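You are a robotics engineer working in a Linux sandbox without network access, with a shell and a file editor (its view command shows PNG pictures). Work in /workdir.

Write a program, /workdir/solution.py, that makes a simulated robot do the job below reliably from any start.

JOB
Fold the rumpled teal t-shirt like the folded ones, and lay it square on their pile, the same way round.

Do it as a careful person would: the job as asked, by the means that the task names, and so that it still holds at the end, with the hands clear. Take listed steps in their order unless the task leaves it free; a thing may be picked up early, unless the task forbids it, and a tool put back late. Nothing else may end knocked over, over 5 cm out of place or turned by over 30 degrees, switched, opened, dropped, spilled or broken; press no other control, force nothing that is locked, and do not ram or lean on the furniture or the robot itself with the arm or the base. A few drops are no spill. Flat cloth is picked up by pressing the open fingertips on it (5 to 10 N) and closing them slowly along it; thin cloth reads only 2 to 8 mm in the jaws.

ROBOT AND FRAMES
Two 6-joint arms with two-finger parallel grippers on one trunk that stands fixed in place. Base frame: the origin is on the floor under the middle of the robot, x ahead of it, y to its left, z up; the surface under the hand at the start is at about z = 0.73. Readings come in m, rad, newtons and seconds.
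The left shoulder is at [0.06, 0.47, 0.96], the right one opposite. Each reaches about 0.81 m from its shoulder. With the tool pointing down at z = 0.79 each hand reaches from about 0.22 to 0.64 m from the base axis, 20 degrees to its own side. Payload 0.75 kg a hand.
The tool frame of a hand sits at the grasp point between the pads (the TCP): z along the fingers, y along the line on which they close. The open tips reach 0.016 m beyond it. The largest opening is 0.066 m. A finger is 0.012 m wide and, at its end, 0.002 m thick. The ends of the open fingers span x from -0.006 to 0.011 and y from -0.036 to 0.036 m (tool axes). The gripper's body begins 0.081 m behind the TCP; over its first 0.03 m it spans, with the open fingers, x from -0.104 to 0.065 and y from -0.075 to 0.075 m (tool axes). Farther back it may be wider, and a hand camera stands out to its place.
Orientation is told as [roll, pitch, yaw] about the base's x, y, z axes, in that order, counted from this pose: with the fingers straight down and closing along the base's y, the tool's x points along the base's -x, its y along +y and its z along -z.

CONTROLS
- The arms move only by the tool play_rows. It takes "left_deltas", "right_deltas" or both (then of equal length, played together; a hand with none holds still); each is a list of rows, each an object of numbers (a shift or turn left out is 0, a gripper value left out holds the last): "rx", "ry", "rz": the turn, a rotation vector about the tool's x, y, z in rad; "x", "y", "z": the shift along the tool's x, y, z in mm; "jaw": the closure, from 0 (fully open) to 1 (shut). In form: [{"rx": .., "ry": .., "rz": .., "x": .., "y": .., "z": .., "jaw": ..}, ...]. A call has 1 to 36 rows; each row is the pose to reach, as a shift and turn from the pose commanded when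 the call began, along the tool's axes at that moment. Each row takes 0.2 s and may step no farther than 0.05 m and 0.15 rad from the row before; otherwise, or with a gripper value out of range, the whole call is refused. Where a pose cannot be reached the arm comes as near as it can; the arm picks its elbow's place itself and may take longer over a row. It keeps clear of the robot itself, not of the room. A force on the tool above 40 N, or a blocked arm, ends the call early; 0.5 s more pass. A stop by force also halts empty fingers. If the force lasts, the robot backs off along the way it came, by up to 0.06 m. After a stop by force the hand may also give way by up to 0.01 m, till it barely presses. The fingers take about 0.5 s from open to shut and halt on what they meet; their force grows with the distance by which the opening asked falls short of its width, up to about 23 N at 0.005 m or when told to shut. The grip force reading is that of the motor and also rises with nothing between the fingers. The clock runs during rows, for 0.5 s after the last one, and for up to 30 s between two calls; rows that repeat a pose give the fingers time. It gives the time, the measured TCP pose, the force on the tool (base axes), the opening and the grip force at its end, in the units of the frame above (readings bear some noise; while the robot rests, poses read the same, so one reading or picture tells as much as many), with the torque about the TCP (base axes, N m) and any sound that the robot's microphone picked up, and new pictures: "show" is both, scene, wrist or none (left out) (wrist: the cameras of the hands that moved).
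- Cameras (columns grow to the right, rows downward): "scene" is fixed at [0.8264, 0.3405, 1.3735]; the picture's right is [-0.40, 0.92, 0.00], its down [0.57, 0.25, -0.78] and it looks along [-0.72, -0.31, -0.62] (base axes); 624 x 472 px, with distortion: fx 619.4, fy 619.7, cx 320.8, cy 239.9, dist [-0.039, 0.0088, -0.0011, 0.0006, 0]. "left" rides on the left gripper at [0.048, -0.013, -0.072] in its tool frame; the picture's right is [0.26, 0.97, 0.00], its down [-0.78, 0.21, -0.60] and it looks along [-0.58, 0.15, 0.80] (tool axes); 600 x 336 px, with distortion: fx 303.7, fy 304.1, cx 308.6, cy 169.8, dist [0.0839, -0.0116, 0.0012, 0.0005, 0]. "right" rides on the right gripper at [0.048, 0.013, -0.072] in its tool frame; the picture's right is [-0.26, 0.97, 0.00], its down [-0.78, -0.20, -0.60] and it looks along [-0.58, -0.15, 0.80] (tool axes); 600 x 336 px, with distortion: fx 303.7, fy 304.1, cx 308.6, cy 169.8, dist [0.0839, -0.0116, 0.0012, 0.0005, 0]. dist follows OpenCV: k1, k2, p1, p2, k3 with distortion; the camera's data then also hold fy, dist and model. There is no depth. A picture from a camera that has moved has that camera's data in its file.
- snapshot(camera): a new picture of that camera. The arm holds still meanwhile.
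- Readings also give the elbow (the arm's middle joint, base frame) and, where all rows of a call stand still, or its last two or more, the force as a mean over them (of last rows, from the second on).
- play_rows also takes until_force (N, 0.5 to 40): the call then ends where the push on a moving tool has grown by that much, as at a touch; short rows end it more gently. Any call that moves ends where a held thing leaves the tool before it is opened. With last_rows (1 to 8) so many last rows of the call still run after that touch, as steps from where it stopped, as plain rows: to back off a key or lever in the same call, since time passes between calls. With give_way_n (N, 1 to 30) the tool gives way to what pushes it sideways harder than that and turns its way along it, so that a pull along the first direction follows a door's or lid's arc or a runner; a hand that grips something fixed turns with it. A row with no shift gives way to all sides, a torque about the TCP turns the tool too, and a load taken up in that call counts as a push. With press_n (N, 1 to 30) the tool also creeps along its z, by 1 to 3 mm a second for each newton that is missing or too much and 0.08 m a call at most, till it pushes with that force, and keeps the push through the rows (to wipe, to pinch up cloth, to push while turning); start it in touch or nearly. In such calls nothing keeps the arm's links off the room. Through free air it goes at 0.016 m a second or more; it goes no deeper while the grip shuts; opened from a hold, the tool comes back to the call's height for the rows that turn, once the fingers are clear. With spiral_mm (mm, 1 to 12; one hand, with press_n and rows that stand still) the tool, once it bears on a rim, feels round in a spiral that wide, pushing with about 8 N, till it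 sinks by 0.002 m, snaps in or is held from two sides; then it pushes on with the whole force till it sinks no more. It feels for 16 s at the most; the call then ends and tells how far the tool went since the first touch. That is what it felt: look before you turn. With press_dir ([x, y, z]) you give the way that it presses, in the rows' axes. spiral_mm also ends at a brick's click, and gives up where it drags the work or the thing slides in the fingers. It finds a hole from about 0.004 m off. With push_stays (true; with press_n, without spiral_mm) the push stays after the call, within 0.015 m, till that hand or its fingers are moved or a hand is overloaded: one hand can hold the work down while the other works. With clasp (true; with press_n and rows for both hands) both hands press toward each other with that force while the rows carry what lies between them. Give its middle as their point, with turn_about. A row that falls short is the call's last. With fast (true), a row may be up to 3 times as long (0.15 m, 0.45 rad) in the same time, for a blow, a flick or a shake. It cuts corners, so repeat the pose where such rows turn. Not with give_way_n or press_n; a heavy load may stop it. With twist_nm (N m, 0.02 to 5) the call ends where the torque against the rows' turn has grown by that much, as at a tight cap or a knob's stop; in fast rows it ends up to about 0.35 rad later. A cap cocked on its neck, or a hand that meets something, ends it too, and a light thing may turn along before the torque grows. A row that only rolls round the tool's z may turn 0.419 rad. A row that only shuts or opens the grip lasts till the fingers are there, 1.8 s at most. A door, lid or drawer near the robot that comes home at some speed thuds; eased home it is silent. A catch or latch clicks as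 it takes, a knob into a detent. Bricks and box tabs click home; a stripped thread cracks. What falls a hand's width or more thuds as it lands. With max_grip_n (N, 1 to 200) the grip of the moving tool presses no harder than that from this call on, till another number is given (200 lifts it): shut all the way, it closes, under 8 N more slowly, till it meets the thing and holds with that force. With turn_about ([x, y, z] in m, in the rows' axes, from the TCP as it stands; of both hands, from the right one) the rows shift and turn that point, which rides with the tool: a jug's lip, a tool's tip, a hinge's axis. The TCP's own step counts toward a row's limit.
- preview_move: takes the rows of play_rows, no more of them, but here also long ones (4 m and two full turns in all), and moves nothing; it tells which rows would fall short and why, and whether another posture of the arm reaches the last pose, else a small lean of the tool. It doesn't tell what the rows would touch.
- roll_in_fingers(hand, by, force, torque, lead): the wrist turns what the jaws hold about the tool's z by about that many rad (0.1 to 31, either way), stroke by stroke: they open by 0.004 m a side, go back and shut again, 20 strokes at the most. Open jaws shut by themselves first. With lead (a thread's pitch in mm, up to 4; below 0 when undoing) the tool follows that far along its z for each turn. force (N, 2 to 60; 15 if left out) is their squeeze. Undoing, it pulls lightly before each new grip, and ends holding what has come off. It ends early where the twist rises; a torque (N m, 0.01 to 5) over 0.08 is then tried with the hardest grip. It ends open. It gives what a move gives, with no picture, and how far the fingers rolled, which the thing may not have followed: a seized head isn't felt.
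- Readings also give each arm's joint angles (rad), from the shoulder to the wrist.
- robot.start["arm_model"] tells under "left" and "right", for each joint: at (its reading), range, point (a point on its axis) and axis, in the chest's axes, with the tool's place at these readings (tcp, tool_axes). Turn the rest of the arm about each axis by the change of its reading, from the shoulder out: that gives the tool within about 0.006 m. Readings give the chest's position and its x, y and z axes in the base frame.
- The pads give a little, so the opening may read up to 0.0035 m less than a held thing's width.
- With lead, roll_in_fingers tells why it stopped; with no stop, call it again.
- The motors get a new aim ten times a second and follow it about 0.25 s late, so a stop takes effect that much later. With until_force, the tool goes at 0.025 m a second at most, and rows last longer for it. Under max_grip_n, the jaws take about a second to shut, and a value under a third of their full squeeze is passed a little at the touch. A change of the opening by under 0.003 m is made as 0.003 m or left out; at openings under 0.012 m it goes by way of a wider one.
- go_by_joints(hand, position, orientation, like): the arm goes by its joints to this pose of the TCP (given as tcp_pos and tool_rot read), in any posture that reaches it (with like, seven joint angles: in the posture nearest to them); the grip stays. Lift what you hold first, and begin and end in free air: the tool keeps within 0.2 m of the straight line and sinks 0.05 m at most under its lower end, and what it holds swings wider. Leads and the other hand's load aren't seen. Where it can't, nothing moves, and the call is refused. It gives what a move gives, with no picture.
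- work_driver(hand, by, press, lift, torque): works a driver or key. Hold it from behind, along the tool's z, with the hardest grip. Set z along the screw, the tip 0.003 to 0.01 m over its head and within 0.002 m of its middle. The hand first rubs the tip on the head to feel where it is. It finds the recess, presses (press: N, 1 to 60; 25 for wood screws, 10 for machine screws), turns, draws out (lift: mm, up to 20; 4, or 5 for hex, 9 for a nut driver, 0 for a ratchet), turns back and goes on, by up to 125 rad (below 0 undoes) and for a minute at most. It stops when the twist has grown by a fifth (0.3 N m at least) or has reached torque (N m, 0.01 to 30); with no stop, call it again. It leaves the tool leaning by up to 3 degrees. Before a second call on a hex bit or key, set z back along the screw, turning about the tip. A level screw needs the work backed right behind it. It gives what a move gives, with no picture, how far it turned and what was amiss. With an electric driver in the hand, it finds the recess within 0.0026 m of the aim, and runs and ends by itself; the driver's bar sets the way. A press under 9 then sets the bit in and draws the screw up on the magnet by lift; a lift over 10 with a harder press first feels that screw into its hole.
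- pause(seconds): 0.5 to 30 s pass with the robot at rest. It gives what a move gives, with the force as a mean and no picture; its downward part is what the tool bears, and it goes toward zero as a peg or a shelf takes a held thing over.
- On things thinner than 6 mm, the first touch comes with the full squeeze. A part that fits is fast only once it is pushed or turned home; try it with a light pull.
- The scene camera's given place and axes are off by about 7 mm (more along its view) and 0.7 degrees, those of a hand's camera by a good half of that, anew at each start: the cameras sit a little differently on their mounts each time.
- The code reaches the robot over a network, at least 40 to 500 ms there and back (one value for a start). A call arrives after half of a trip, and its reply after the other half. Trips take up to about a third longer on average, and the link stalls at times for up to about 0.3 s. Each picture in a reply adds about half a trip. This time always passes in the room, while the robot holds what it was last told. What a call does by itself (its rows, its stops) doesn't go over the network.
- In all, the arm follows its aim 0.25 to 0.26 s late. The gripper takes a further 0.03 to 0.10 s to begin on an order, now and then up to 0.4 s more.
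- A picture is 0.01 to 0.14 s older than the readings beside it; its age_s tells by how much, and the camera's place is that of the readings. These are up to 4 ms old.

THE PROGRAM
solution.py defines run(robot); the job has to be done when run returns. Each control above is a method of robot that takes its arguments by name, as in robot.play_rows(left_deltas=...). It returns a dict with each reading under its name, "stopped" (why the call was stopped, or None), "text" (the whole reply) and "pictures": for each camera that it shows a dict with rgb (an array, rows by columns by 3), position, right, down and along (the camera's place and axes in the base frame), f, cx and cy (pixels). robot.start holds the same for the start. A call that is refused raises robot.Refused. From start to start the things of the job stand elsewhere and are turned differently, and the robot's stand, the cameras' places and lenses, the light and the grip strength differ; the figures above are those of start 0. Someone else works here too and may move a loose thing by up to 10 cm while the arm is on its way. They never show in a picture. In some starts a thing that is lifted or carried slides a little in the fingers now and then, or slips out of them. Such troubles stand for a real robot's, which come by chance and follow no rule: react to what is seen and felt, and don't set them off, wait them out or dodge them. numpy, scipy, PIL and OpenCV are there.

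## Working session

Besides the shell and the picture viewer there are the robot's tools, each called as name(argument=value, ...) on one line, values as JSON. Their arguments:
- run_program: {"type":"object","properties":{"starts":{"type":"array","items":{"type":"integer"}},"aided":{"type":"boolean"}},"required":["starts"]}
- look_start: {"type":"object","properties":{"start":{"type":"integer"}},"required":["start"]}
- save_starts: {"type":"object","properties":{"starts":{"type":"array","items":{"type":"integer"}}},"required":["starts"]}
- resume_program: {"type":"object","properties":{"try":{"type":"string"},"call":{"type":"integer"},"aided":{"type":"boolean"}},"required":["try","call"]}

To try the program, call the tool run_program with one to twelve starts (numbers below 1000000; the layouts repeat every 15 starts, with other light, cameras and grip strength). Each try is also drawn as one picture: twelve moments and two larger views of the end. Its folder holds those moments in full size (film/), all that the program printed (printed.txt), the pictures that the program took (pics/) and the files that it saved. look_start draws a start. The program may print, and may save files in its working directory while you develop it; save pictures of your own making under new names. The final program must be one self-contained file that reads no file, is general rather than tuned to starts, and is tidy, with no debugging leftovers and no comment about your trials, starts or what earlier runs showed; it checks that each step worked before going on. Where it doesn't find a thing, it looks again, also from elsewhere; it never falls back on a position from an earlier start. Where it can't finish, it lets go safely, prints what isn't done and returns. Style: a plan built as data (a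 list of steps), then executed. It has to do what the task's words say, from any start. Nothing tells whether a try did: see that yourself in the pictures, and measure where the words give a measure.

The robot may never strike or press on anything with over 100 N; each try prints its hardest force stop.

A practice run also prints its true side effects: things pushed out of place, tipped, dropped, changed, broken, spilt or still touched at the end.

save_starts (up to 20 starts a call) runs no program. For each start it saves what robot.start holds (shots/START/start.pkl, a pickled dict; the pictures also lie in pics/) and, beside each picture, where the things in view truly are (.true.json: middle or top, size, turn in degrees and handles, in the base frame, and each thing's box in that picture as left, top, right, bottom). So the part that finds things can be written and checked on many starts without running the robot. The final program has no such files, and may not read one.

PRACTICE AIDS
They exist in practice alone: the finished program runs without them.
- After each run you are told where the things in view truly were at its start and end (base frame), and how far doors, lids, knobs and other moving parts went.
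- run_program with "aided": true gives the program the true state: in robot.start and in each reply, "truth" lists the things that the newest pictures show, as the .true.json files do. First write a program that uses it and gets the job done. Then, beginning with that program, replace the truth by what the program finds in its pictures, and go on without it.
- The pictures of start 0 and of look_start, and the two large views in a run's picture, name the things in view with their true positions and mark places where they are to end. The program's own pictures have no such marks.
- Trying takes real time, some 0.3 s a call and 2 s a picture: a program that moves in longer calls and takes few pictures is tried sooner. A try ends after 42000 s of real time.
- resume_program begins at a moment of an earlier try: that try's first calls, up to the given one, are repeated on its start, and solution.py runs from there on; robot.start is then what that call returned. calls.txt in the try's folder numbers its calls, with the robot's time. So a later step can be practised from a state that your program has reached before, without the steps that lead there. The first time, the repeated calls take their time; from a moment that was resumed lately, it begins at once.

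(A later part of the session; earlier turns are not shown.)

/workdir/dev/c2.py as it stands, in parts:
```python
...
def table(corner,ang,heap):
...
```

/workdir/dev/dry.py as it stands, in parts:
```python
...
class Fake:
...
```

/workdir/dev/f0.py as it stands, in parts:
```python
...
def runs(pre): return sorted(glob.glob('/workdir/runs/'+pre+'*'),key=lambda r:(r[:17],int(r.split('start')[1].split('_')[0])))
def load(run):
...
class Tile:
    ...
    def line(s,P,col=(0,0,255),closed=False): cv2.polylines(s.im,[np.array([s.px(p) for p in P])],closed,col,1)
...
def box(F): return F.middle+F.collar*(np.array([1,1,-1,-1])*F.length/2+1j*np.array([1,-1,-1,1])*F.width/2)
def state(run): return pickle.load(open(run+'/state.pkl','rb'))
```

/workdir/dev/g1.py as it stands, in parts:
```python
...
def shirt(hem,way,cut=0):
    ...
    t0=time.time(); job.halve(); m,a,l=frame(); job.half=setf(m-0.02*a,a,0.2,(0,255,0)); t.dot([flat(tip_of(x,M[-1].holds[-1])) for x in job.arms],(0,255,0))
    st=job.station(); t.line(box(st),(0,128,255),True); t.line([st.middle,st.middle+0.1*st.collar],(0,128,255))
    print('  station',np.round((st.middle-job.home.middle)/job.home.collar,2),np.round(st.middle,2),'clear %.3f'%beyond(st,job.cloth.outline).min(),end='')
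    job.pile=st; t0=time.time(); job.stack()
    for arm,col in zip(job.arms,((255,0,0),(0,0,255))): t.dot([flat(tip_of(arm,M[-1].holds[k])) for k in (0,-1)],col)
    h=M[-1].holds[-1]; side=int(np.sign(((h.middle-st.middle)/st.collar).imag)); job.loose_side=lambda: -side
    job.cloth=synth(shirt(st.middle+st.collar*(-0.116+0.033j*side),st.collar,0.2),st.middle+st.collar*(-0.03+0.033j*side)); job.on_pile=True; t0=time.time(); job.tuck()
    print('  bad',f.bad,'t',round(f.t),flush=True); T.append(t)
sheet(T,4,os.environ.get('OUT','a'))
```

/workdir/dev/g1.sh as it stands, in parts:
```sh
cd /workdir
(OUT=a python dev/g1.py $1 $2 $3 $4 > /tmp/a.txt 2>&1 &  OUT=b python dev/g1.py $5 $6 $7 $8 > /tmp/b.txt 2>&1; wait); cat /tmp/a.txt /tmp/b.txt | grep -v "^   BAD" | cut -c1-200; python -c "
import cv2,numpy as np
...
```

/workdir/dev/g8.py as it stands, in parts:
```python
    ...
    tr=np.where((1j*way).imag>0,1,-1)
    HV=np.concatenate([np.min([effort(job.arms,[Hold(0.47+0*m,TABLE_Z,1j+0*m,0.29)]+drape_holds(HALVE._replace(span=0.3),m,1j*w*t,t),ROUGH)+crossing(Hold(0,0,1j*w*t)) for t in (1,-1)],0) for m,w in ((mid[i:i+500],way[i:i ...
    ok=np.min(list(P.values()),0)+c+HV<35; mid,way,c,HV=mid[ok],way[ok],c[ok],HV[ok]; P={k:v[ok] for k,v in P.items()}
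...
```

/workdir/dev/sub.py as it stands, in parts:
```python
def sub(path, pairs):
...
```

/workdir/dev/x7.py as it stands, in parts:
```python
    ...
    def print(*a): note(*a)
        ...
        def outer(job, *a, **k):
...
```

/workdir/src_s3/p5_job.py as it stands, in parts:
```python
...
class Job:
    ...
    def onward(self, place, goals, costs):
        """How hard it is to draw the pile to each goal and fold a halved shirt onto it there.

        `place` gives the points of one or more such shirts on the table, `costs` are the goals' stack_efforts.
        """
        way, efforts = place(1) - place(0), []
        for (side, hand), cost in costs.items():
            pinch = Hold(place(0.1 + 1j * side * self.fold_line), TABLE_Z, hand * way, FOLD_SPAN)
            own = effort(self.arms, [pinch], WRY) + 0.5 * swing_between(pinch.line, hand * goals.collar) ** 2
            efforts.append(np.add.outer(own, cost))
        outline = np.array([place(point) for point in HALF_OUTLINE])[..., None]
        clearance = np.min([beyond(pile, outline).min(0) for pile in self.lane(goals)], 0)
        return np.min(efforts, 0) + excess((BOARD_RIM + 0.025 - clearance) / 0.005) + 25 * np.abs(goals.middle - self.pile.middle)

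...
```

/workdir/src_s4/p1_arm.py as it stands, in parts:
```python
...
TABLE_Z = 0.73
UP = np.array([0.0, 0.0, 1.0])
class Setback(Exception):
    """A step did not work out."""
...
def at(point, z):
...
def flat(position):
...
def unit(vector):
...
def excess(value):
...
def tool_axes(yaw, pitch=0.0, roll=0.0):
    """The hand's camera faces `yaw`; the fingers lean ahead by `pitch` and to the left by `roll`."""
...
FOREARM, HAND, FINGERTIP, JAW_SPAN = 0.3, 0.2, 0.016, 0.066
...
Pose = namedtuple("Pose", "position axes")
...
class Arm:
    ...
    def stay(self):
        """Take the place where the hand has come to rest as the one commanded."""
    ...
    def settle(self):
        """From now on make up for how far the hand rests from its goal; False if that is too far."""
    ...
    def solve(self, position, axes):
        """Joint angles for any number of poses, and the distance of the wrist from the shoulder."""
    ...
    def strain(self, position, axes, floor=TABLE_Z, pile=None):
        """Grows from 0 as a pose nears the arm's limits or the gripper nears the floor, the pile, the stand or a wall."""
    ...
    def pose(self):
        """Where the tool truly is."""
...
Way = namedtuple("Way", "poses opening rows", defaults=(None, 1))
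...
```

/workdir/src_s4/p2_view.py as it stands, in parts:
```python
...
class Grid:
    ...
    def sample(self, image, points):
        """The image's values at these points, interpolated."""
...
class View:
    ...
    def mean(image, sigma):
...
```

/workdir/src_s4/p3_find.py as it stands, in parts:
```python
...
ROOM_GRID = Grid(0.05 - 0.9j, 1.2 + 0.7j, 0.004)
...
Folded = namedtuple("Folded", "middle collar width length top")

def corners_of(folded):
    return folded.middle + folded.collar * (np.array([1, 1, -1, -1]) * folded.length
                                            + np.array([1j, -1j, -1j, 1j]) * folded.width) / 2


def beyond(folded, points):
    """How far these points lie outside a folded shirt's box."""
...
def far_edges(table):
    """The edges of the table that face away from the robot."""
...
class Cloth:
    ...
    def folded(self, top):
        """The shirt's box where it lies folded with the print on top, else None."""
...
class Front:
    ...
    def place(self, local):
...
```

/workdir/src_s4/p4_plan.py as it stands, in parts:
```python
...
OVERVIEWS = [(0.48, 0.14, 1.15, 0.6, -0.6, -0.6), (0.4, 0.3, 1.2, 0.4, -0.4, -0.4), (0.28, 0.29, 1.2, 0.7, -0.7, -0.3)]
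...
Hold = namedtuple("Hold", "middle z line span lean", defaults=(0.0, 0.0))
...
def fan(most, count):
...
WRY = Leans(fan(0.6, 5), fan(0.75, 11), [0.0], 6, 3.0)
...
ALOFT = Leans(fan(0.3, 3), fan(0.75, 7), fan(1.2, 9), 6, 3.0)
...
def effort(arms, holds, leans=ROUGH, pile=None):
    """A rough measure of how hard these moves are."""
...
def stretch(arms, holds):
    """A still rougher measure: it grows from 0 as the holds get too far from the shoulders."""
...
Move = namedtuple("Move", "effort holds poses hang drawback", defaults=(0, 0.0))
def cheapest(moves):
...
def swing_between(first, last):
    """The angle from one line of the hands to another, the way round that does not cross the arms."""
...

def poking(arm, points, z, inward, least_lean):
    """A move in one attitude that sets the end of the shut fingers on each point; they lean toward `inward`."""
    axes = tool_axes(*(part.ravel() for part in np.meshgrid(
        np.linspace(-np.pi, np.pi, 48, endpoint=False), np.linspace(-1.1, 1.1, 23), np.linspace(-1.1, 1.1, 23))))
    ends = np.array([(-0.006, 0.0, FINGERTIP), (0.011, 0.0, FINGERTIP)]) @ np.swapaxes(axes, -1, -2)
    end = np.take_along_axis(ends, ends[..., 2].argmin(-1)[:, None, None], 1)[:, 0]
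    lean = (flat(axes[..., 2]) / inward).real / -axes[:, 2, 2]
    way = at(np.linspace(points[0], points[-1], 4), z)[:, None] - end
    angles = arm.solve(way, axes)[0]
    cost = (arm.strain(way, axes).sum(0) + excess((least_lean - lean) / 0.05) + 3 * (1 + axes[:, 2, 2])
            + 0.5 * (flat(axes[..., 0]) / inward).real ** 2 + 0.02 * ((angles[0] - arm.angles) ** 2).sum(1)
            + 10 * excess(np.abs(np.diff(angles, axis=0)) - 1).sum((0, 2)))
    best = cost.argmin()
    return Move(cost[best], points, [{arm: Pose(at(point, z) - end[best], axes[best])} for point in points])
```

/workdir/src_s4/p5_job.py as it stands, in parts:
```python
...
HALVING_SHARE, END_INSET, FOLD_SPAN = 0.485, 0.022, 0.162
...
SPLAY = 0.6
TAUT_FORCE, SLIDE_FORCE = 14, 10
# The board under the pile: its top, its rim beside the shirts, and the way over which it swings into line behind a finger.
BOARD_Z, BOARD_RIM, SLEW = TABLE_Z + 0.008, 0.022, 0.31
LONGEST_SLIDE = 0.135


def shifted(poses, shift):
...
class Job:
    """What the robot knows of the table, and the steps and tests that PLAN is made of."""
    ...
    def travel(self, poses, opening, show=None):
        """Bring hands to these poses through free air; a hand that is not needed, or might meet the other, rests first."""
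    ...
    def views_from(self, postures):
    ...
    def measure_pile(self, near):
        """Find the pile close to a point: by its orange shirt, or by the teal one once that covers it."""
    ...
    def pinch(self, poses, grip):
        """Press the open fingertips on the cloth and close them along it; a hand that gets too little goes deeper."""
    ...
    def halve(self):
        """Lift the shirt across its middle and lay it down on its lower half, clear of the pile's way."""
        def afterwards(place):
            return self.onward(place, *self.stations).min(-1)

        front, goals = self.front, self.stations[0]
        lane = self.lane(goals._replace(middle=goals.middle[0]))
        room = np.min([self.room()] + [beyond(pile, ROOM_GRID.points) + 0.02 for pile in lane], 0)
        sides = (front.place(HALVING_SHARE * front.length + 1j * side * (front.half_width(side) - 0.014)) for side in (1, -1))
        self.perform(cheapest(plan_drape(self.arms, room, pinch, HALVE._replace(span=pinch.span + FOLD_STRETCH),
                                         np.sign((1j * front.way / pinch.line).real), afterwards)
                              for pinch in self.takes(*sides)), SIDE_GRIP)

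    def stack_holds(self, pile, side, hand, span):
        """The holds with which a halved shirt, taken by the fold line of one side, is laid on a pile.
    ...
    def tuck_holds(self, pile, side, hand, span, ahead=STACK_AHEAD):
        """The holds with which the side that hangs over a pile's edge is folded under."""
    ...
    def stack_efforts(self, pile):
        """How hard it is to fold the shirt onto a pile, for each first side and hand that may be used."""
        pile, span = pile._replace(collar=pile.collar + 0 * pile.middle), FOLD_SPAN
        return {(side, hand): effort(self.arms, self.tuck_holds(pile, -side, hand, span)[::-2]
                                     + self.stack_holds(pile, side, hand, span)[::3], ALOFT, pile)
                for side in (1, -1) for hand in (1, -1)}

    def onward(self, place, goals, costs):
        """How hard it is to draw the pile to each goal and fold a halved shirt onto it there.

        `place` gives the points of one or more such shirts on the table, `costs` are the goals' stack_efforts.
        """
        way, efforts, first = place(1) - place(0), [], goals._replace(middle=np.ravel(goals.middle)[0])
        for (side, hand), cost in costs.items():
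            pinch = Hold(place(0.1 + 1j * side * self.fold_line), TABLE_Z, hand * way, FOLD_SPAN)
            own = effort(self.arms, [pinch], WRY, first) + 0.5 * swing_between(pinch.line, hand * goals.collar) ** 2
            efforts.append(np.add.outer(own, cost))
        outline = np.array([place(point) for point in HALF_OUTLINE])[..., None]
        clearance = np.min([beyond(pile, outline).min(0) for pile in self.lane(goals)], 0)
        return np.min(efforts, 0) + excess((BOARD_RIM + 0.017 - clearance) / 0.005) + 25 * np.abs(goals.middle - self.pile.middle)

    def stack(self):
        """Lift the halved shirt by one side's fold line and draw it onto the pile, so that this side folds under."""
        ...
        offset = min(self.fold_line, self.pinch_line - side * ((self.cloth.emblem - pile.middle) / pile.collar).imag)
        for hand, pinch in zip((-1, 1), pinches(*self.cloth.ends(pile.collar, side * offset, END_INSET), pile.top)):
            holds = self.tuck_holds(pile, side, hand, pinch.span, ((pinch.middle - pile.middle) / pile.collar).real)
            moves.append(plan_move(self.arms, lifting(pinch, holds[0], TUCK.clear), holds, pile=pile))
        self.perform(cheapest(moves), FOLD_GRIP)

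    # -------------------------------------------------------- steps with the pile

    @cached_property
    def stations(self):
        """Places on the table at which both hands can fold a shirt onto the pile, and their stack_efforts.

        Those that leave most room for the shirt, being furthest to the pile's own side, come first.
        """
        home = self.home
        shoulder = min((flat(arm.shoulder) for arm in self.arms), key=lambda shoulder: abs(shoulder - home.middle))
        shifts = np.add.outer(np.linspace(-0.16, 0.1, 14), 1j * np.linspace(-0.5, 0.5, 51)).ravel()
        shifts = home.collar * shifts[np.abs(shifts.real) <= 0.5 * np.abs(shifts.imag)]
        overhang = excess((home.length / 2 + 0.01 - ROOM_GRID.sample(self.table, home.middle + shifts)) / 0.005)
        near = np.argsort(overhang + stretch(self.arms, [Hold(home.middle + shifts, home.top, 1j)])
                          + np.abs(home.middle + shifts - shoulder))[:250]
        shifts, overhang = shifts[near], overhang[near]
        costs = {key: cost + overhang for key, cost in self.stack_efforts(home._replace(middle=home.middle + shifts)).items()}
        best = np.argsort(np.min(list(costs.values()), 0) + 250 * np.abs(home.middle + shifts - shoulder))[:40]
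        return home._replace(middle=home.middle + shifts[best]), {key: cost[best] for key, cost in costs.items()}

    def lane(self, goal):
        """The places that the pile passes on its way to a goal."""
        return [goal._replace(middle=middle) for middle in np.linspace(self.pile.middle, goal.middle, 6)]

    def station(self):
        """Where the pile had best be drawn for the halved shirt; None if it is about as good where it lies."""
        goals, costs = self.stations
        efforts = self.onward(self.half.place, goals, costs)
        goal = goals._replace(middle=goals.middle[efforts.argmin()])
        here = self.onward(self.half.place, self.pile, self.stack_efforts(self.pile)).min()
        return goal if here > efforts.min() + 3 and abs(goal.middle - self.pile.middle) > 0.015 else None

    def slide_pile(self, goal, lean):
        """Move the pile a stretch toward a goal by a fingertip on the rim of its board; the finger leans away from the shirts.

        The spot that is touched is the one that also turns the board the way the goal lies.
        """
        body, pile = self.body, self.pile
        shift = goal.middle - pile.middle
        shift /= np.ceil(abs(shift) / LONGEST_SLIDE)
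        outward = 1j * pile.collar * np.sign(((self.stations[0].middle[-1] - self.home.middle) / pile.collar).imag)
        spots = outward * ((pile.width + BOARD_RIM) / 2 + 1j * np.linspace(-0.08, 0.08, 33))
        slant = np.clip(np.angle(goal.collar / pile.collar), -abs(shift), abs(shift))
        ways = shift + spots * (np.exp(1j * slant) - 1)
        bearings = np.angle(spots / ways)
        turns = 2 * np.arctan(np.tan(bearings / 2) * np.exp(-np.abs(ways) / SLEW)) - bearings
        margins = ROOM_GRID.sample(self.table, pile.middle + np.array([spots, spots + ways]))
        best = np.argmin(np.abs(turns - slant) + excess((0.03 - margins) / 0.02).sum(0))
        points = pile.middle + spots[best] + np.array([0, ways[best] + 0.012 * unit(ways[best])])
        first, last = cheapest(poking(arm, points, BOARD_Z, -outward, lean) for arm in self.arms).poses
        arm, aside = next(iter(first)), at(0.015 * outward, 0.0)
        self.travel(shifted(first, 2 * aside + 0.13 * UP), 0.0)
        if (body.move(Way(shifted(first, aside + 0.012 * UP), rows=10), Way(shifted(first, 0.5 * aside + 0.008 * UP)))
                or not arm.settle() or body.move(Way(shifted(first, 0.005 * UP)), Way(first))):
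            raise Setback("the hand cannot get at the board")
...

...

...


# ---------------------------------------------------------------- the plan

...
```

```bash
cd /workdir; python - <<'EOF'
import sys; sys.path.insert(0,'dev')
from sub import sub
s=open('src/p4_plan.py').read()
s=s[:s.index('def poking(')]+'''# The board under the pile: its top, its rim beside the shirts, and how far from the middle of that rim it may be touched.
BOARD_Z, BOARD_RIM, RIM_REACH = TABLE_Z + 0.008, 0.022, 0.1
# The way over which the board swings into line behind a fingertip, and how far from its middle its friction acts.
SLEW, GYRATION = 0.31, 0.155


def slid(pile, spot, way):
    """Where a pile comes to lie when a spot of its board, counted from its middle, is dragged along a straight way."""
    bearing = np.angle(spot / way)
    slant = np.exp(1j * (2 * np.arctan(np.tan(bearing / 2) * np.exp(-np.abs(way) / SLEW)) - bearing))
    return pile._replace(middle=pile.middle + spot * (1 - slant) + way, collar=pile.collar * slant)


def slide_length(pile, goal, side):
    """About how far a pile has to be slid, by the rim on one side, to come to a goal; turning it may take a detour."""
    slant = np.angle(goal.collar / pile.collar)
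    shift = (goal.middle - pile.middle) / (pile.collar * np.exp(0.5j * slant))
    twist = GYRATION ** 2 * slant + side * shift.real * (pile.width + BOARD_RIM) / 2
    return np.hypot(shift.real, np.maximum(np.abs(shift.imag), np.abs(twist) / RIM_REACH))


def poking(arm, points, z, inwards, least_lean):
    """A move in one attitude that sets the end of the shut fingers on each point; they lean toward all of `inwards`."""
    axes = tool_axes(*(part.ravel() for part in np.meshgrid(
        np.linspace(-np.pi, np.pi, 36, endpoint=False), fan(1.1, 19), fan(1.1, 19))))
    ends = np.array([(-0.006, 0.0, FINGERTIP), (0.011, 0.0, FINGERTIP)]) @ np.swapaxes(axes, -1, -2)
    end = np.take_along_axis(ends, ends[..., 2].argmin(-1)[:, None, None], 1)[:, 0]
    lean = (flat(axes[..., 2]) / inwards[:, None]).real.min(0) / -axes[:, 2, 2]
    axes, end = axes[lean > least_lean], end[lean > least_lean]
    way = at(np.linspace(points[0], points[-1], 4), z)[:, None] - end
    angles = arm.solve(way, axes)[0]
    cost = (arm.strain(way, axes).sum(0) + 3 * (1 + axes[:, 2, 2]) + 0.5 * (flat(axes[..., 0]) / inwards[0]).real ** 2
            + 0.02 * ((angles[0] - arm.angles) ** 2).sum(1) + 10 * excess(np.abs(np.diff(angles, axis=0)) - 1).sum((0, 2)))
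    best = cost.argmin()
    return Move(cost[best], points, [{arm: Pose(at(point, z) - end[best], axes[best])} for point in points])
'''
open('src/p4_plan.py','w').write(s)

s=open('src/p5_job.py').read()
a=s.index('    @cached_property\n    def stations'); b=s.index('# ---------------------------------------------------------------- the plan')
s=s[:a]+'''    @cached_property
    def rim_side(self):
        """The side of the pile that faces the middle of the table."""
        return np.sign(((ROOM_GRID.points[self.table > 0].mean() - self.home.middle) / self.home.collar).imag)

    @cached_property
    def stations(self):
        """Places on the table, easy to slide the pile to, at which both hands can fold a shirt onto it; and their stack_efforts."""
        home = self.home
        middles, collars = (part.ravel() for part in np.meshgrid(
            ROOM_GRID.points[::5, ::5][self.table[::5, ::5] > home.length / 2 + 0.015], home.collar * np.exp(1j * fan(0.9, 9))))
        goals = home._replace(middle=middles, collar=collars)
        lengths = slide_length(home, goals, self.rim_side)
        near = np.argsort(stretch(self.arms, [Hold(middles, home.top, 1j)]) + 5 * lengths)[:400]
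        costs = self.stack_efforts(some(goals, near))
        best = np.argsort(np.min(list(costs.values()), 0) + 80 * lengths[near])[:60]
        return some(goals, near[best]), {key: cost[best] for key, cost in costs.items()}

    def lane(self, goal):
        """The places that the pile passes on its way to a goal."""
        return [goal._replace(middle=goal.middle + share * (self.pile.middle - goal.middle),
                              collar=goal.collar * (self.pile.collar / goal.collar) ** share) for share in (0, 0.2, 0.4, 0.7)]

    def station(self):
        """Where the pile had best be drawn for the halved shirt; None if it is about as good where it lies."""
        goals, costs = self.stations
        efforts = self.onward(self.half.place, goals, costs)
        goal = some(goals, efforts.argmin())
        here = self.onward(self.half.place, self.pile, self.stack_efforts(self.pile)).min()
        return goal if here > efforts.min() + 4 and slide_length(self.pile, goal, self.rim_side) > 0.02 else None

    def plan_slide(self, goal, lean, obstacle):
        """The straight slide that leaves the pile nearest to a goal, and where it will then lie; it keeps off the obstacle's points."""
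        pile, outward = self.pile, 1j * self.rim_side * self.pile.collar
        spots, ways = (part.ravel() for part in np.meshgrid(
            outward * ((pile.width + BOARD_RIM) / 2 + 1j * fan(RIM_REACH, 15)),
            np.outer(np.linspace(0.02, LONGEST_SLIDE, 12), np.exp(1j * np.radians(np.arange(0, 360, 6))))))
        ends, points = slid(pile, spots, ways), pile.middle + np.array([spots, spots + ways + 0.008 * unit(ways)])
        reach = np.min([np.abs(points - flat(arm.shoulder)).max(0) for arm in self.arms], 0)
        brink = min(0.11, ROOM_GRID.sample(self.table, self.home.middle))
        costs = (100 * (slide_length(ends, goal, self.rim_side) + 0.5 * np.abs(ends.middle - goal.middle) + 0.1 * np.abs(ways))
                 + excess((reach - 0.68) / 0.01) + excess((brink - ROOM_GRID.sample(self.table, ends.middle)) / 0.01)
                 + excess((0.02 - ROOM_GRID.sample(self.table, points)) / 0.02).sum(0)
                 + excess((BOARD_RIM + 0.008 - beyond(ends, obstacle[:, None]).min(0, initial=1)) / 0.005))
        moves = {k: cheapest(poking(arm, points[:, k], BOARD_Z, -1j * self.rim_side * np.array([pile.collar, ends.collar[k]]), lean)
                             for arm in self.arms) for k in np.argsort(costs)[3 ** np.arange(8) - 1]}
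        best = min(moves, key=lambda k: costs[k] + moves[k].effort)
        return moves[best], some(ends, best)

    def slide_pile(self, goal, lean, obstacle=np.empty(0)):
        """Move the pile a stretch toward a goal by a fingertip on the rim of its board; the finger leans away from the shirts."""
        move, end = self.plan_slide(goal, lean, obstacle)
        body, (first, last) = self.body, move.poses
        arm, aside = next(iter(first)), at(0.015j * self.rim_side * self.pile.collar, 0.0)
        self.travel(shifted(first, 2 * aside + 0.13 * UP), 0.0)
        if (body.move(Way(shifted(first, aside + 0.012 * UP), rows=10), Way(shifted(first, 0.5 * aside + 0.008 * UP)))
                or not arm.settle() or body.move(Way(shifted(first, 0.005 * UP)), Way(first))):
            raise Setback("the hand cannot get at the board")
        self.pile_moved = True
        body.move(Way(first, rows=4), Way(last, rows=int(abs(move.holds[1] - move.holds[0]) / 0.014) + 1),
                  press_n=SLIDE_FORCE, press_dir=(-arm.command.axes[2]).tolist())
        rest, aside = {arm: arm.pose()}, at(0.06j * self.rim_side * end.collar, 0.0)
        body.move(Way(shifted(rest, lean * aside + 0.06 * UP)), Way(shifted(rest, aside + 0.22 * UP)),
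                  Way(shifted(rest, aside + 0.18 * UP), rows=2))
        arm.stay()
        self.measure_pile(end.middle)

    def draw_pile(self):
        """Slide the pile up to the halved shirt."""
        self.measure_pile(self.pile.middle)
        for _ in range(6):
            goal = self.station()
            if goal is None:
                return
            self.slide_pile(goal, 0.4, self.cloth.outline[::8])

    def return_pile(self):
        """Slide the pile back, stopping a little short so that the board stays on the table."""
        goal = self.home._replace(middle=self.home.middle + 0.01j * self.rim_side * self.home.collar)
        self.measure_pile(self.pile.middle)
        for _ in range(7):
            if abs(self.pile.middle - goal.middle) > 0.018 or abs(np.angle(self.pile.collar / goal.collar)) > 0.2:
                self.slide_pile(goal, 0.65)


'''+s[b:]
open('src/p5_job.py','w').write(s)
sub('p5_job.py',[
("""# The board under the pile: its top, its rim beside the shirts, and the way over which it swings into line behind a finger.
BOARD_Z, BOARD_RIM, SLEW = TABLE_Z + 0.008, 0.022, 0.31
LONGEST_SLIDE = 0.135
""",""),
("TAUT_FORCE, SLIDE_FORCE = 14, 10","TAUT_FORCE, SLIDE_FORCE, LONGEST_SLIDE = 14, 10, 0.16"),
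("""        front, goals = self.front, self.stations[0]
        lane = self.lane(goals._replace(middle=goals.middle[0]))
""","""        front, lane = self.front, self.lane(some(self.stations[0], 0))
"""),
("""        way, efforts, first = place(1) - place(0), [], goals._replace(middle=np.ravel(goals.middle)[0])
""","""        way, efforts = place(1) - place(0), []
"""),
("""            own = effort(self.arms, [pinch], WRY, first) + 0.5 * swing_between(pinch.line, hand * goals.collar) ** 2
            efforts.append(np.add.outer(own, cost))
""","""            efforts.append(np.add.outer(effort(self.arms, [pinch], WRY, some(goals, 0)), cost)
                           + 0.5 * swing_between(np.asarray(pinch.line)[..., None], hand * goals.collar) ** 2)
"""),
("""        return np.min(efforts, 0) + excess((BOARD_RIM + 0.017 - clearance) / 0.005) + 25 * np.abs(goals.middle - self.pile.middle)
""","""        return np.min(efforts, 0) + excess((BOARD_RIM + 0.02 - clearance) / 0.007) + 25 * slide_length(self.pile, goals, self.rim_side)
"""),
("""        pile, span = pile._replace(collar=pile.collar + 0 * pile.middle), FOLD_SPAN
        return {(side, hand): effort(self.arms, self.tuck_holds(pile, -side, hand, span)[::-2]
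                                     + self.stack_holds(pile, side, hand, span)[::3], ALOFT, pile)
""","""        return {(side, hand): effort(self.arms, self.tuck_holds(pile, -side, hand, FOLD_SPAN)[::-2]
                                     + self.stack_holds(pile, side, hand, FOLD_SPAN)[::3], ALOFT, pile)
"""),
])
sub('p3_find.py',[("def corners_of(folded):",'''def some(folded, index):
    """Picks from a Folded that holds many places at once."""
    return folded._replace(middle=np.ravel(folded.middle)[index], collar=np.ravel(folded.collar)[index])


def corners_of(folded):''')])
s=open('dev/g1.py').read()
s=s.replace("""    st=job.station(); t.line(box(st),(0,128,255),True); t.line([st.middle,st.middle+0.1*st.collar],(0,128,255))
    print('  station',np.round((st.middle-job.home.middle)/job.home.collar,2),np.round(st.middle,2),'clear %.3f'%beyond(st,job.cloth.outline).min(),end='')
    job.pile=st; t0=time.time(); job.stack()
""","""    PS=job.plan_slide; last=[None]; rnd=np.random.default_rng(1)
    def plan_slide(*a):
        mv,e=PS(*a); last[0]=e._replace(middle=e.middle+0.004*complex(*rnd.normal(size=2)),collar=e.collar*np.exp(0.04j*rnd.normal())); t.line(mv.holds,(255,0,255) if job.on_pile else (255,255,0))
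        print(' [%s%.0f %.2f,%.2f %.0f]'%(next(iter(mv.poses[0])).name[0],mv.effort,e.middle.real,e.middle.imag,np.degrees(np.angle(e.collar))),end=''); return mv,e
    job.plan_slide=plan_slide; job.measure_pile=lambda near: (setattr(job,'pile',last[0] or job.pile),job.views_from(OVERVIEWS[-1:])); print('\\n    ',end='')
    job.draw_pile(); st=job.pile; t.line(box(st),(0,128,255),True); t.line([st.middle,st.middle+0.1*st.collar],(0,128,255))
    print(' clear %.3f'%beyond(st,job.cloth.outline).min(),end='')
    t0=time.time(); job.stack()
""")
s=s.replace("    print('  bad',f.bad","    print('\\n    ',end=''); job.return_pile(); print('  bad',f.bad")
open('dev/g1.py','w').write(s)
EOF
time bash dev/g1.sh 105 106 107 108 109 112 113 115
```

```text
105 eff 2.2  2.9+3 (3s)  3.0+0 (5s)  0.9+31 (16s)
     [r1 0.67,-0.12 39] [r1 0.61,-0.06 40] [l0 0.63,-0.00 36] [l0 0.63,-0.03 46] [l0 0.59,-0.03 60] [r0 0.63,-0.02 60] clear 0.058  214.4+90 (1s)   BAD row left 9 [0.706 0.028 0.839] [-0.6   1.3   0.5
  77.8+0 (0s)   BAD row left 2 [0.6   0.085 0.79 ] [-0.47  1.22  0.52 -0.56  1.13 -1.94] 0.598

     [l1 0.62,-0.14 79] [r1 0.70,-0.25 71] [r1 0.75,-0.23 66] [r1 0.74,-0.22 57] [r1 0.75,-0.23 58]  bad 14 t 331
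106 eff 0.4  0.7+0 (3s)  1.0+0 (5s)  1.0+9 (15s)
     [r0 0.36,-0.22 -14] [l0 0.39,-0.14 -32] [l1 0.41,-0.14 -37] clear 0.022  3.2+0 (1s)  0.4+0 (0s)
     [l1 0.40,-0.29 -23] [r1 0.42,-0.36 -13] [r1 0.43,-0.33 -8] [r1 0.42,-0.35 -3]  bad 0 t 245
107 eff 0.1  0.3+0 (3s)  1.0+0 (5s)  1.0+16 (16s)
     [r0 0.37,-0.35 -4] [r0 0.36,-0.21 -20] [l0 0.38,-0.17 -32] clear 0.027  3.7+0 (1s)  0.3+0 (0s)
     [l2 0.34,-0.30 -13] [r1 0.37,-0.45 -3] [r1 0.37,-0.49 1]  bad 0 t 248
108 eff 0.0  0.3+0 (3s)  1.0+0 (5s)  3.3+13 (15s)
     [r0 0.37,-0.36 -5] [r0 0.35,-0.22 -20] [l0 0.39,-0.17 -38] clear 0.025  1.1+0 (1s)  0.4+0 (0s)
     [l3 0.39,-0.31 -25] [r1 0.41,-0.46 -12] [r1 0.41,-0.51 -2]  bad 0 t 239
109 eff 1.0  1.4+5 (3s)  1.4+0 (5s)  0.8+98 (16s)
     [r1 0.66,-0.28 45] [r0 0.52,-0.19 48] [r0 0.48,-0.15 56] [r0 0.48,-0.16 60] [r0 0.48,-0.15 58] [r0 0.48,-0.16 60] clear 0.029  219.4+13 (1s)   BAD row left 9 [ 0.563 -0.116  0.836] [-0.86  1.26  
  7.7+0 (0s)
     [r1 0.62,-0.24 59] [r1 0.75,-0.33 58] [r1 0.78,-0.35 59] [r1 0.77,-0.34 53] [r1 0.78,-0.35 52]  bad 9 t 343
112 eff 5.2  6.0+5 (3s)  1.4+0 (5s)  0.8+101 (16s)
     [r1 0.64,-0.29 47] [r0 0.51,-0.20 53] [r0 0.49,-0.14 57] [l0 0.48,-0.16 59] [r0 0.48,-0.14 57] [r0 0.48,-0.16 59] clear 0.031  214.7+13 (1s)   BAD row left 9 [ 0.569 -0.111  0.835] [-0.85  1.26  
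  7.4+0 (0s)
     [r1 0.61,-0.25 56] [r1 0.73,-0.35 53] [r1 0.77,-0.37 51]  bad 8 t 308
113 eff 2.3  2.6+0 (3s)  1.1+0 (5s)  1.0+7 (15s)
     [r0 0.38,-0.18 -20] [l0 0.40,-0.14 -32] clear 0.025  3.6+0 (1s)  0.4+0 (0s)
     [l1 0.39,-0.27 -11] [r1 0.37,-0.30 0]  bad 0 t 212
115 eff 0.0  0.3+0 (3s)  1.2+0 (5s)  1.0+9 (16s)
     [r0 0.40,-0.27 -9] [l1 0.42,-0.16 -29] clear 0.033  1.5+0 (1s)  0.4+0 (0s)
     [l5 0.44,-0.31 -16]   BAD row left 16 [ 0.368 -0.186  0.757] [-1.06  1.23  0.73 -0.64  0.43  0.82] 0.584
 [r1 0.47,-0.41 -4]  bad 1 t 218
real	2m7.798s
user	3m57.311s
sys	0m14.403s
```

```bash
cd /workdir; cat > dev/g9.py <<'EOF'
exec(open('/workdir/dev/g1.py').read().split("T=[]")[0])
for r in [r for r in runs('011') if r[-3:] in sys.argv[1:]]:
    log,arms,views=load(r); S=state(r)
    f=Fake(globals(),log[0]); job=Job(f); job.table=S['table']; job.pile=job.home=H=Folded(*S['pile'])
    for a in job.arms: a.walls=far_edges(job.table)
    t0=time.time(); G,C=job.stations; print(r[-3:],time.time()-t0)
    print(' '.join('%.2f,%.2f/%.0f:%.0f,%.2f'%(m.real,m.imag,np.degrees(np.angle(c)),min(v[i] for v in C.values()),slide_length(H,some(G,i),1)) for i,(m,c) in enumerate(zip(G.middle,G.collar))))
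EOF
python dev/g9.py 109 105 107
```

```text
105 7.580536365509033
0.53,-0.06/89:1,0.30 0.51,-0.08/89:1,0.30 0.55,-0.04/89:1,0.29 0.55,-0.06/89:3,0.28 0.53,-0.04/89:1,0.31 0.53,-0.08/89:3,0.28 0.51,-0.06/89:1,0.31 0.49,-0.08/102:1,0.32 0.49,-0.08/89:1,0.32 0.57,-0.04/89:2,0.30 0.55,-0.02/89:1,0.32 0.51,-0.08/102:1,0.32 0.51,-0.06/76:2,0.31 0.53,-0.02/89:1,0.32 0.51,-0.04/89:1,0.32 0.49,-0.08/76:2,0.32 0.49,-0.06/89:1,0.33 0.51,-0.04/76:1,0.32 0.53,-0.06/76:3,0.30 0.49,-0.06/76:1,0.33 0.53,-0.02/76:2,0.32 0.51,-0.08/76:3,0.30 0.53,-0.04/76:3,0.31 0.51,-0.02/89:1,0.34 0.49,-0.06/102:1,0.34 0.57,0.00/76:3,0.31 0.53,0.00/89:1,0.34 0.49,-0.04/89:1,0.34 0.55,0.00/76:2,0.32 0.49,-0.04/76:1,0.34 0.53,0.00/76:1,0.34 0.51,-0.02/76:1,0.34 0.47,-0.06/102:1,0.35 0.55,-0.02/76:4,0.31 0.55,-0.04/76:5,0.29 0.47,-0.06/76:1,0.35 0.51,-0.06/102:1,0.34 0.47,-0.06/89:1,0.35 0.55,0.02/76:1,0.34 0.55,0.00/89:1,0.34 0.57,-0.02/89:3,0.33 0.49,-0.06/63:2,0.33 0.51,0.00/89:1,0.35 0.51,0.00/76:1,0.35 0.49,-0.02/76:1,0.35 0.49,-0.02/89:1,0.35 0.53,0.00/63:2,0.34 0.53,-0.06/102:1,0.35 0.47,-0.04/102:1,0.36 0.53,0.02/76:1,0.35 0.47,-0.04/76:1,0.36 0.47,-0.04/89:1,0.36 0.51,-0.04/63:3,0.32 0.51,-0.02/63:2,0.34 0.55,0.04/76:1,0.35 0.49,-0.04/63:2,0.34 0.57,0.00/89:1,0.35 0.53,0.02/89:1,0.36 0.47,-0.06/63:2,0.35 0.57,0.02/76:4,0.33
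107 6.795630216598511
0.39,-0.16/-49:1,0.35 0.41,-0.14/-49:1,0.37 0.43,-0.14/-49:1,0.37 0.41,-0.14/-36:1,0.37 0.39,-0.14/-49:1,0.37 0.39,-0.16/-36:3,0.35 0.43,-0.14/-36:2,0.37 0.41,-0.12/-49:1,0.39 0.45,-0.12/-49:1,0.40 0.39,-0.12/-49:1,0.39 0.45,-0.12/-36:1,0.40 0.39,-0.14/-36:3,0.37 0.43,-0.12/-49:1,0.39 0.37,-0.12/-49:1,0.39 0.37,-0.14/-49:2,0.38 0.37,-0.12/-36:2,0.39 0.37,-0.16/-49:3,0.37 0.41,-0.14/-23:3,0.37 0.43,-0.12/-23:2,0.39 0.41,-0.12/-36:2,0.39 0.35,-0.12/-36:2,0.39 0.43,-0.12/-36:2,0.39 0.39,-0.12/-36:2,0.39 0.37,-0.10/-36:1,0.41 0.45,-0.10/-49:0,0.41 0.37,-0.10/-49:1,0.41 0.39,-0.10/-36:1,0.41 0.39,-0.10/-49:1,0.41 0.41,-0.10/-49:1,0.41 0.45,-0.10/-36:1,0.41 0.43,-0.10/-49:1,0.41 0.47,-0.10/-49:1,0.42 0.47,-0.10/-36:1,0.42 0.35,-0.14/-36:5,0.37 0.43,-0.10/-23:2,0.41 0.45,-0.10/-23:1,0.41 0.35,-0.08/-23:0,0.43 0.43,-0.10/-36:2,0.41 0.37,-0.08/-36:1,0.43 0.47,-0.10/-23:1,0.42 0.35,-0.10/-23:2,0.41 0.35,-0.14/-23:6,0.37 0.37,-0.08/-49:1,0.43 0.45,-0.08/-49:1,0.43 0.45,-0.12/-23:4,0.40 0.35,-0.10/-36:3,0.41 0.37,-0.10/-23:3,0.41 0.39,-0.08/-49:1,0.43 0.35,-0.12/-23:5,0.39 0.45,-0.08/-36:1,0.43 0.41,-0.14/-10:6,0.37 0.37,-0.12/-23:5,0.39 0.43,-0.08/-49:1,0.43 0.45,-0.08/-23:1,0.43 0.47,-0.08/-49:1,0.44 0.47,-0.08/-36:1,0.44 0.47,-0.08/-23:1,0.44 0.37,-0.14/-36:7,0.37 0.35,-0.08/-36:2,0.43 0.43,-0.14/-23:6,0.37
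109 7.104036808013916
0.49,-0.10/98:1,0.40 0.49,-0.10/85:1,0.40 0.51,-0.08/85:2,0.40 0.49,-0.08/85:1,0.41 0.51,-0.06/85:1,0.41 0.47,-0.10/85:1,0.42 0.47,-0.10/98:1,0.42 0.49,-0.08/98:1,0.42 0.55,-0.04/85:2,0.40 0.45,-0.12/98:1,0.42 0.45,-0.12/85:1,0.42 0.53,-0.04/85:1,0.41 0.53,-0.06/85:2,0.40 0.43,-0.14/85:1,0.43 0.43,-0.14/98:1,0.43 0.55,-0.02/85:1,0.42 0.49,-0.06/85:1,0.43 0.51,-0.08/98:1,0.42 0.47,-0.08/85:1,0.43 0.47,-0.08/98:1,0.43 0.51,-0.04/85:1,0.43 0.45,-0.10/98:1,0.43 0.45,-0.10/85:1,0.43 0.53,-0.02/85:1,0.43 0.45,-0.12/72:2,0.42 0.43,-0.12/98:1,0.44 0.43,-0.12/85:1,0.44 0.47,-0.08/72:1,0.43 0.45,-0.10/72:1,0.43 0.49,-0.06/72:2,0.43 0.47,-0.10/72:3,0.42 0.43,-0.14/72:2,0.43 0.51,-0.04/72:2,0.43 0.49,-0.06/98:1,0.44 0.53,-0.04/72:3,0.41 0.47,-0.06/98:1,0.44 0.49,-0.04/85:1,0.44 0.47,-0.06/85:1,0.44 0.45,-0.08/98:1,0.44 0.45,-0.08/85:1,0.44 0.43,-0.12/72:1,0.44 0.51,-0.02/85:1,0.44 0.47,-0.06/72:1,0.44 0.49,-0.04/72:1,0.44 0.43,-0.10/98:1,0.45 0.45,-0.08/72:1,0.44 0.43,-0.10/85:1,0.45 0.51,-0.02/72:1,0.44 0.51,-0.06/72:3,0.41 0.43,-0.10/72:1,0.45 0.55,0.00/85:1,0.44 0.53,0.00/85:1,0.45 0.49,-0.08/72:4,0.41 0.51,-0.06/98:1,0.45 0.41,-0.12/98:0,0.45 0.41,-0.12/85:1,0.45 0.41,-0.12/72:1,0.45 0.55,-0.02/72:4,0.42 0.45,-0.06/98:1,0.46 0.47,-0.04/85:1,0.45
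```

View /workdir/viz/a.png

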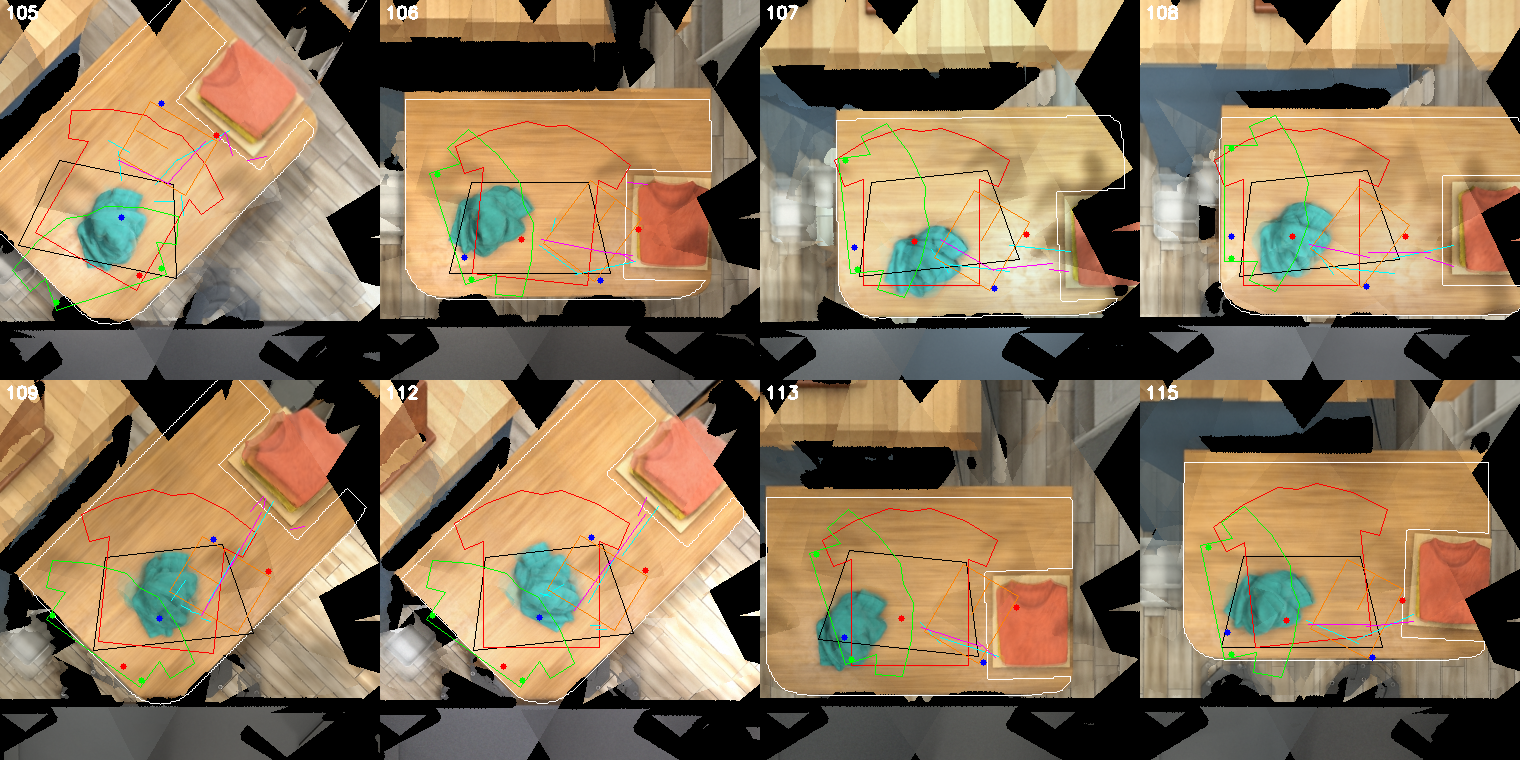

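```bash
cd /workdir; sed -i 's/for t in (1,-1)\],0) for m,w/for t in (1,)],0) for m,w/' dev/g8.py; export TURNS="(-105,-90,-75,-60,-45,0,30,45)"; time (OUT=a python dev/g8.py 105 > /tmp/a.txt 2>&1 & OUT=b python dev/g8.py 109 112 > /tmp/b.txt 2>&1; wait); cat /tmp/a.txt /tmp/b.txt; python -c "
import cv2,numpy as np
cv2.imwrite('/workdir/viz/a.png',np.vstack([cv2.imread('/workdir/viz/a.png'),cv2.imread('/workdir/viz/b.png')]))"
```

```text
105 (0.77-0.24j) 50
Traceback (most recent call last):
  File "/workdir/dev/g8.py", line 21, in <module>
    C=job.stack_efforts(H._replace(middle=m,collar=col)); ok=np.min(list(C.values()),0)<40
  File "<string>", line 1443, in stack_efforts
  File "<string>", line 923, in effort
  File "<string>", line 923, in <genexpr>
  File "<string>", line 904, in route
ValueError: `indices` and `arr` must have the same number of dimensions
109 (0.8-0.36j) 46
Traceback (most recent call last):
  File "/workdir/dev/g8.py", line 21, in <module>
    C=job.stack_efforts(H._replace(middle=m,collar=col)); ok=np.min(list(C.values()),0)<40
  File "<string>", line 1443, in stack_efforts
  File "<string>", line 923, in effort
  File "<string>", line 923, in <genexpr>
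  File "<string>", line 904, in route
ValueError: `indices` and `arr` must have the same number of dimensions
real	0m34.112s
user	0m57.400s
sys	0m7.417s
```

View /workdir/viz/a.png

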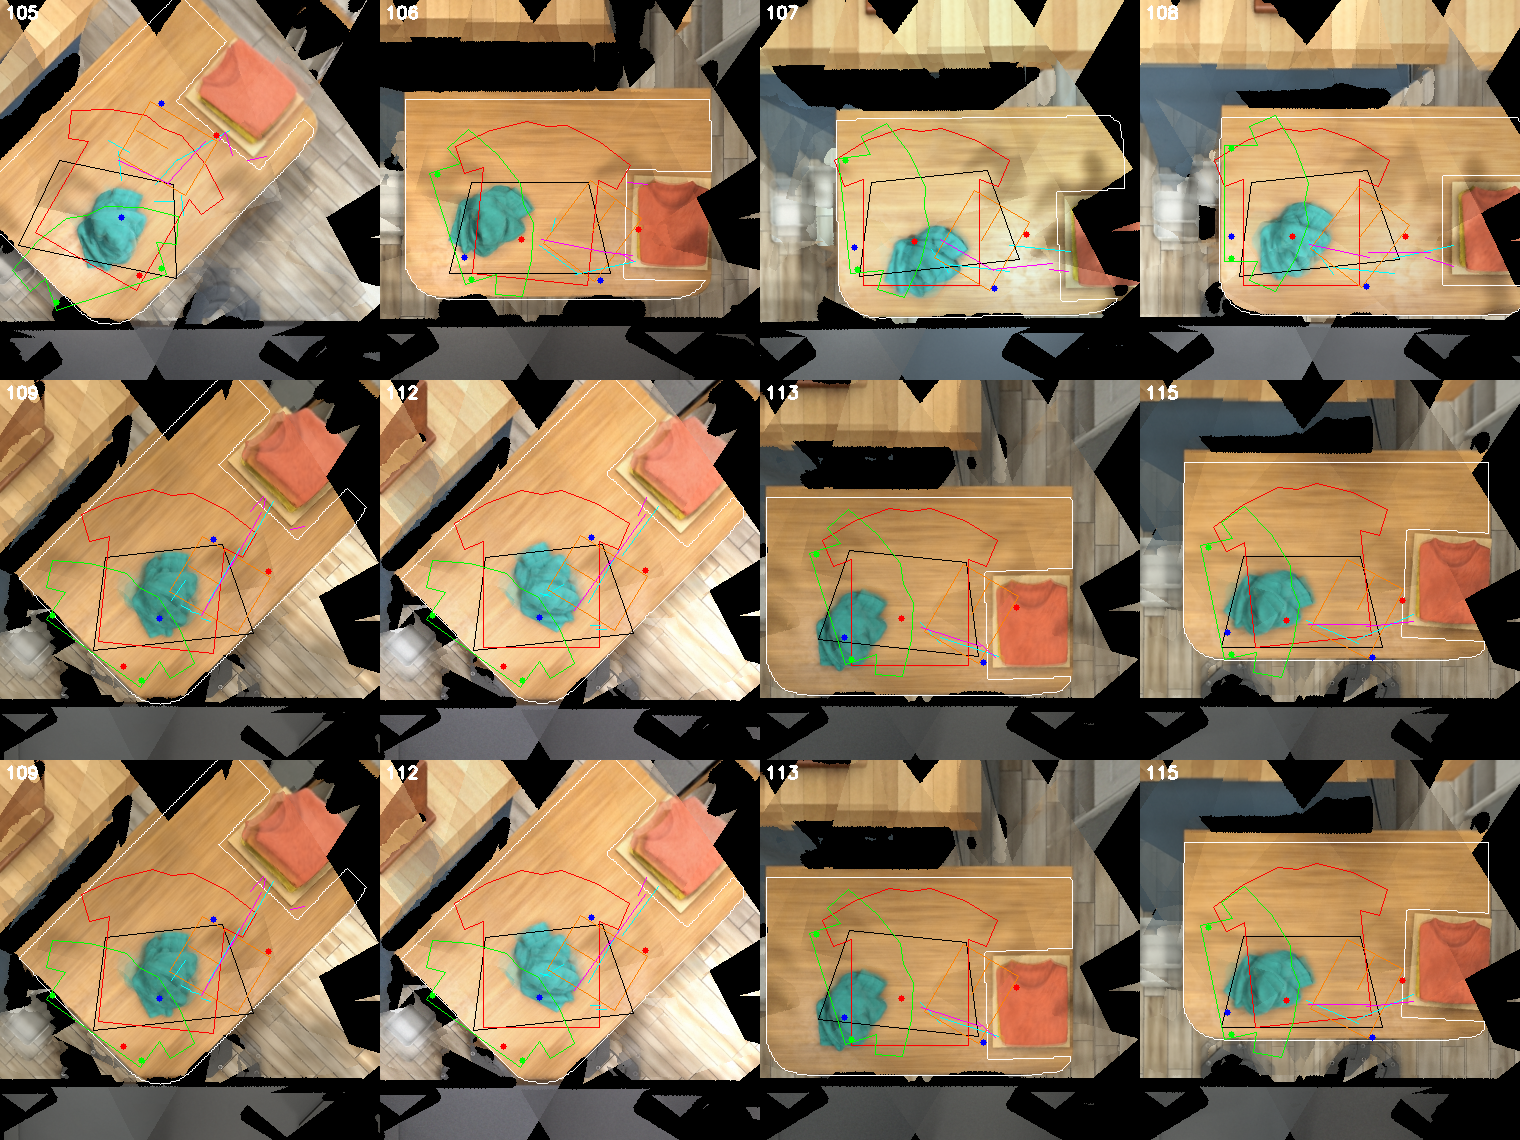

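```bash
cd /workdir; sed -i 's/stack_efforts(H._replace(middle=m,collar=col))/stack_efforts(H._replace(middle=m,collar=col+0*m))/' dev/g8.py; export TURNS="(-105,-90,-75,-60,-45,0,30,45)"; time (OUT=a python dev/g8.py 105 > /tmp/a.txt 2>&1 & OUT=b python dev/g8.py 109 112 > /tmp/b.txt 2>&1; wait); cat /tmp/a.txt /tmp/b.txt; python -c "
import cv2,numpy as np
cv2.imwrite('/workdir/viz/a.png',np.vstack([cv2.imread('/workdir/viz/a.png'),cv2.imread('/workdir/viz/b.png')]))"
```

```text
105 (0.77-0.24j) 50
   -105 tot 10 (1, -1) half (0.41+0.2j) -80 cramp 0 halve 1 pinch 4 stack 3 clear 0.032 (0.55-0.14j)
   -90 tot 24 (1, -1) half (0.39+0.22j) -80 cramp 0 halve 11 pinch 4 stack 8 clear 0.033 (0.57-0.1j)
   -75 tot 33 (1, -1) half (0.39+0.22j) -80 cramp 0 halve 11 pinch 4 stack 10 clear 0.025 (0.51-0.12j)
   -60 tot 56 (1, -1) half (0.43+0.24j) -90 cramp 0 halve 23 pinch 5 stack 24 clear 0.031 (0.49-0.1j)
   -45 tot 129 (1, -1) half (0.41+0.26j) -80 cramp 0 halve 25 pinch 43 stack 39 clear 0.016 (0.45-0.06j)
   0 tot 70 (-1, 1) half (0.31+0.22j) -10 cramp 1 halve 1 pinch 15 stack 38 clear 0.020 (0.51-0.06j)
   30 tot 16 (-1, 1) half (0.27+0.12j) 20 cramp 0 halve 1 pinch 1 stack 14 clear 0.039 (0.61+0.02j)
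   45 tot 13 (-1, 1) half (0.27+0.1j) 20 cramp 0 halve 1 pinch 1 stack 7 clear 0.031 (0.61-0.02j)
109 (0.8-0.36j) 46
   -105 tot 3 (-1, -1) half (0.37+0.18j) -60 cramp 0 halve 1 pinch 1 stack 1 clear 0.039 (0.47-0.18j)
   -90 tot 4 (-1, -1) half (0.39+0.18j) -70 cramp 1 halve 1 pinch 0 stack 2 clear 0.038 (0.47-0.2j)
   -75 tot 6 (-1, -1) half (0.39+0.18j) -60 cramp 0 halve 2 pinch 1 stack 3 clear 0.036 (0.45-0.18j)
   -60 tot 9 (-1, -1) half (0.43+0.2j) -80 cramp 1 halve 2 pinch 0 stack 5 clear 0.040 (0.43-0.16j)
   -45 tot 13 (-1, -1) half (0.45+0.2j) -90 cramp 1 halve 3 pinch 0 stack 8 clear 0.036 (0.41-0.14j)
   0 tot 155 (-1, -1) half (0.43+0.24j) -80 cramp 14 halve 15 pinch 0 stack 36 clear -0.008 (0.35-0.08j)
   30 tot 73 (-1, 1) half (0.37-0.06j) 130 cramp 1 halve 25 pinch 1 stack 26 clear 0.018 (0.47-0.16j)
   45 tot 38 (-1, 1) half (0.27+0j) 30 cramp 6 halve 8 pinch 6 stack 12 clear 0.027 (0.61+0j)
112 (0.77-0.38j) 48
   -105 tot 4 (-1, -1) half (0.37+0.18j) -60 cramp 1 halve 1 pinch 1 stack 1 clear 0.037 (0.47-0.18j)
   -90 tot 5 (-1, -1) half (0.37+0.18j) -50 cramp 0 halve 1 pinch 1 stack 2 clear 0.038 (0.47-0.2j)
   -75 tot 7 (-1, -1) half (0.39+0.18j) -60 cramp 0 halve 2 pinch 1 stack 4 clear 0.035 (0.45-0.18j)
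   -60 tot 11 (-1, -1) half (0.43+0.2j) -80 cramp 2 halve 3 pinch 0 stack 5 clear 0.043 (0.43-0.16j)
   -45 tot 18 (-1, -1) half (0.45+0.2j) -90 cramp 2 halve 3 pinch 0 stack 10 clear 0.034 (0.41-0.14j)
   0 tot 168 (-1, 1) half (0.33+0.18j) -40 cramp 3 halve 1 pinch 57 stack 29 clear -0.005 (0.43-0.12j)
   30 tot 67 (-1, 1) half (0.37-0.06j) 130 cramp 2 halve 25 pinch 1 stack 18 clear 0.017 (0.47-0.16j)
   45 tot 41 (-1, 1) half (0.27+0j) 30 cramp 10 halve 8 pinch 6 stack 12 clear 0.029 (0.61+0j)
real	1m50.780s
user	2m27.730s
sys	0m9.359s
```

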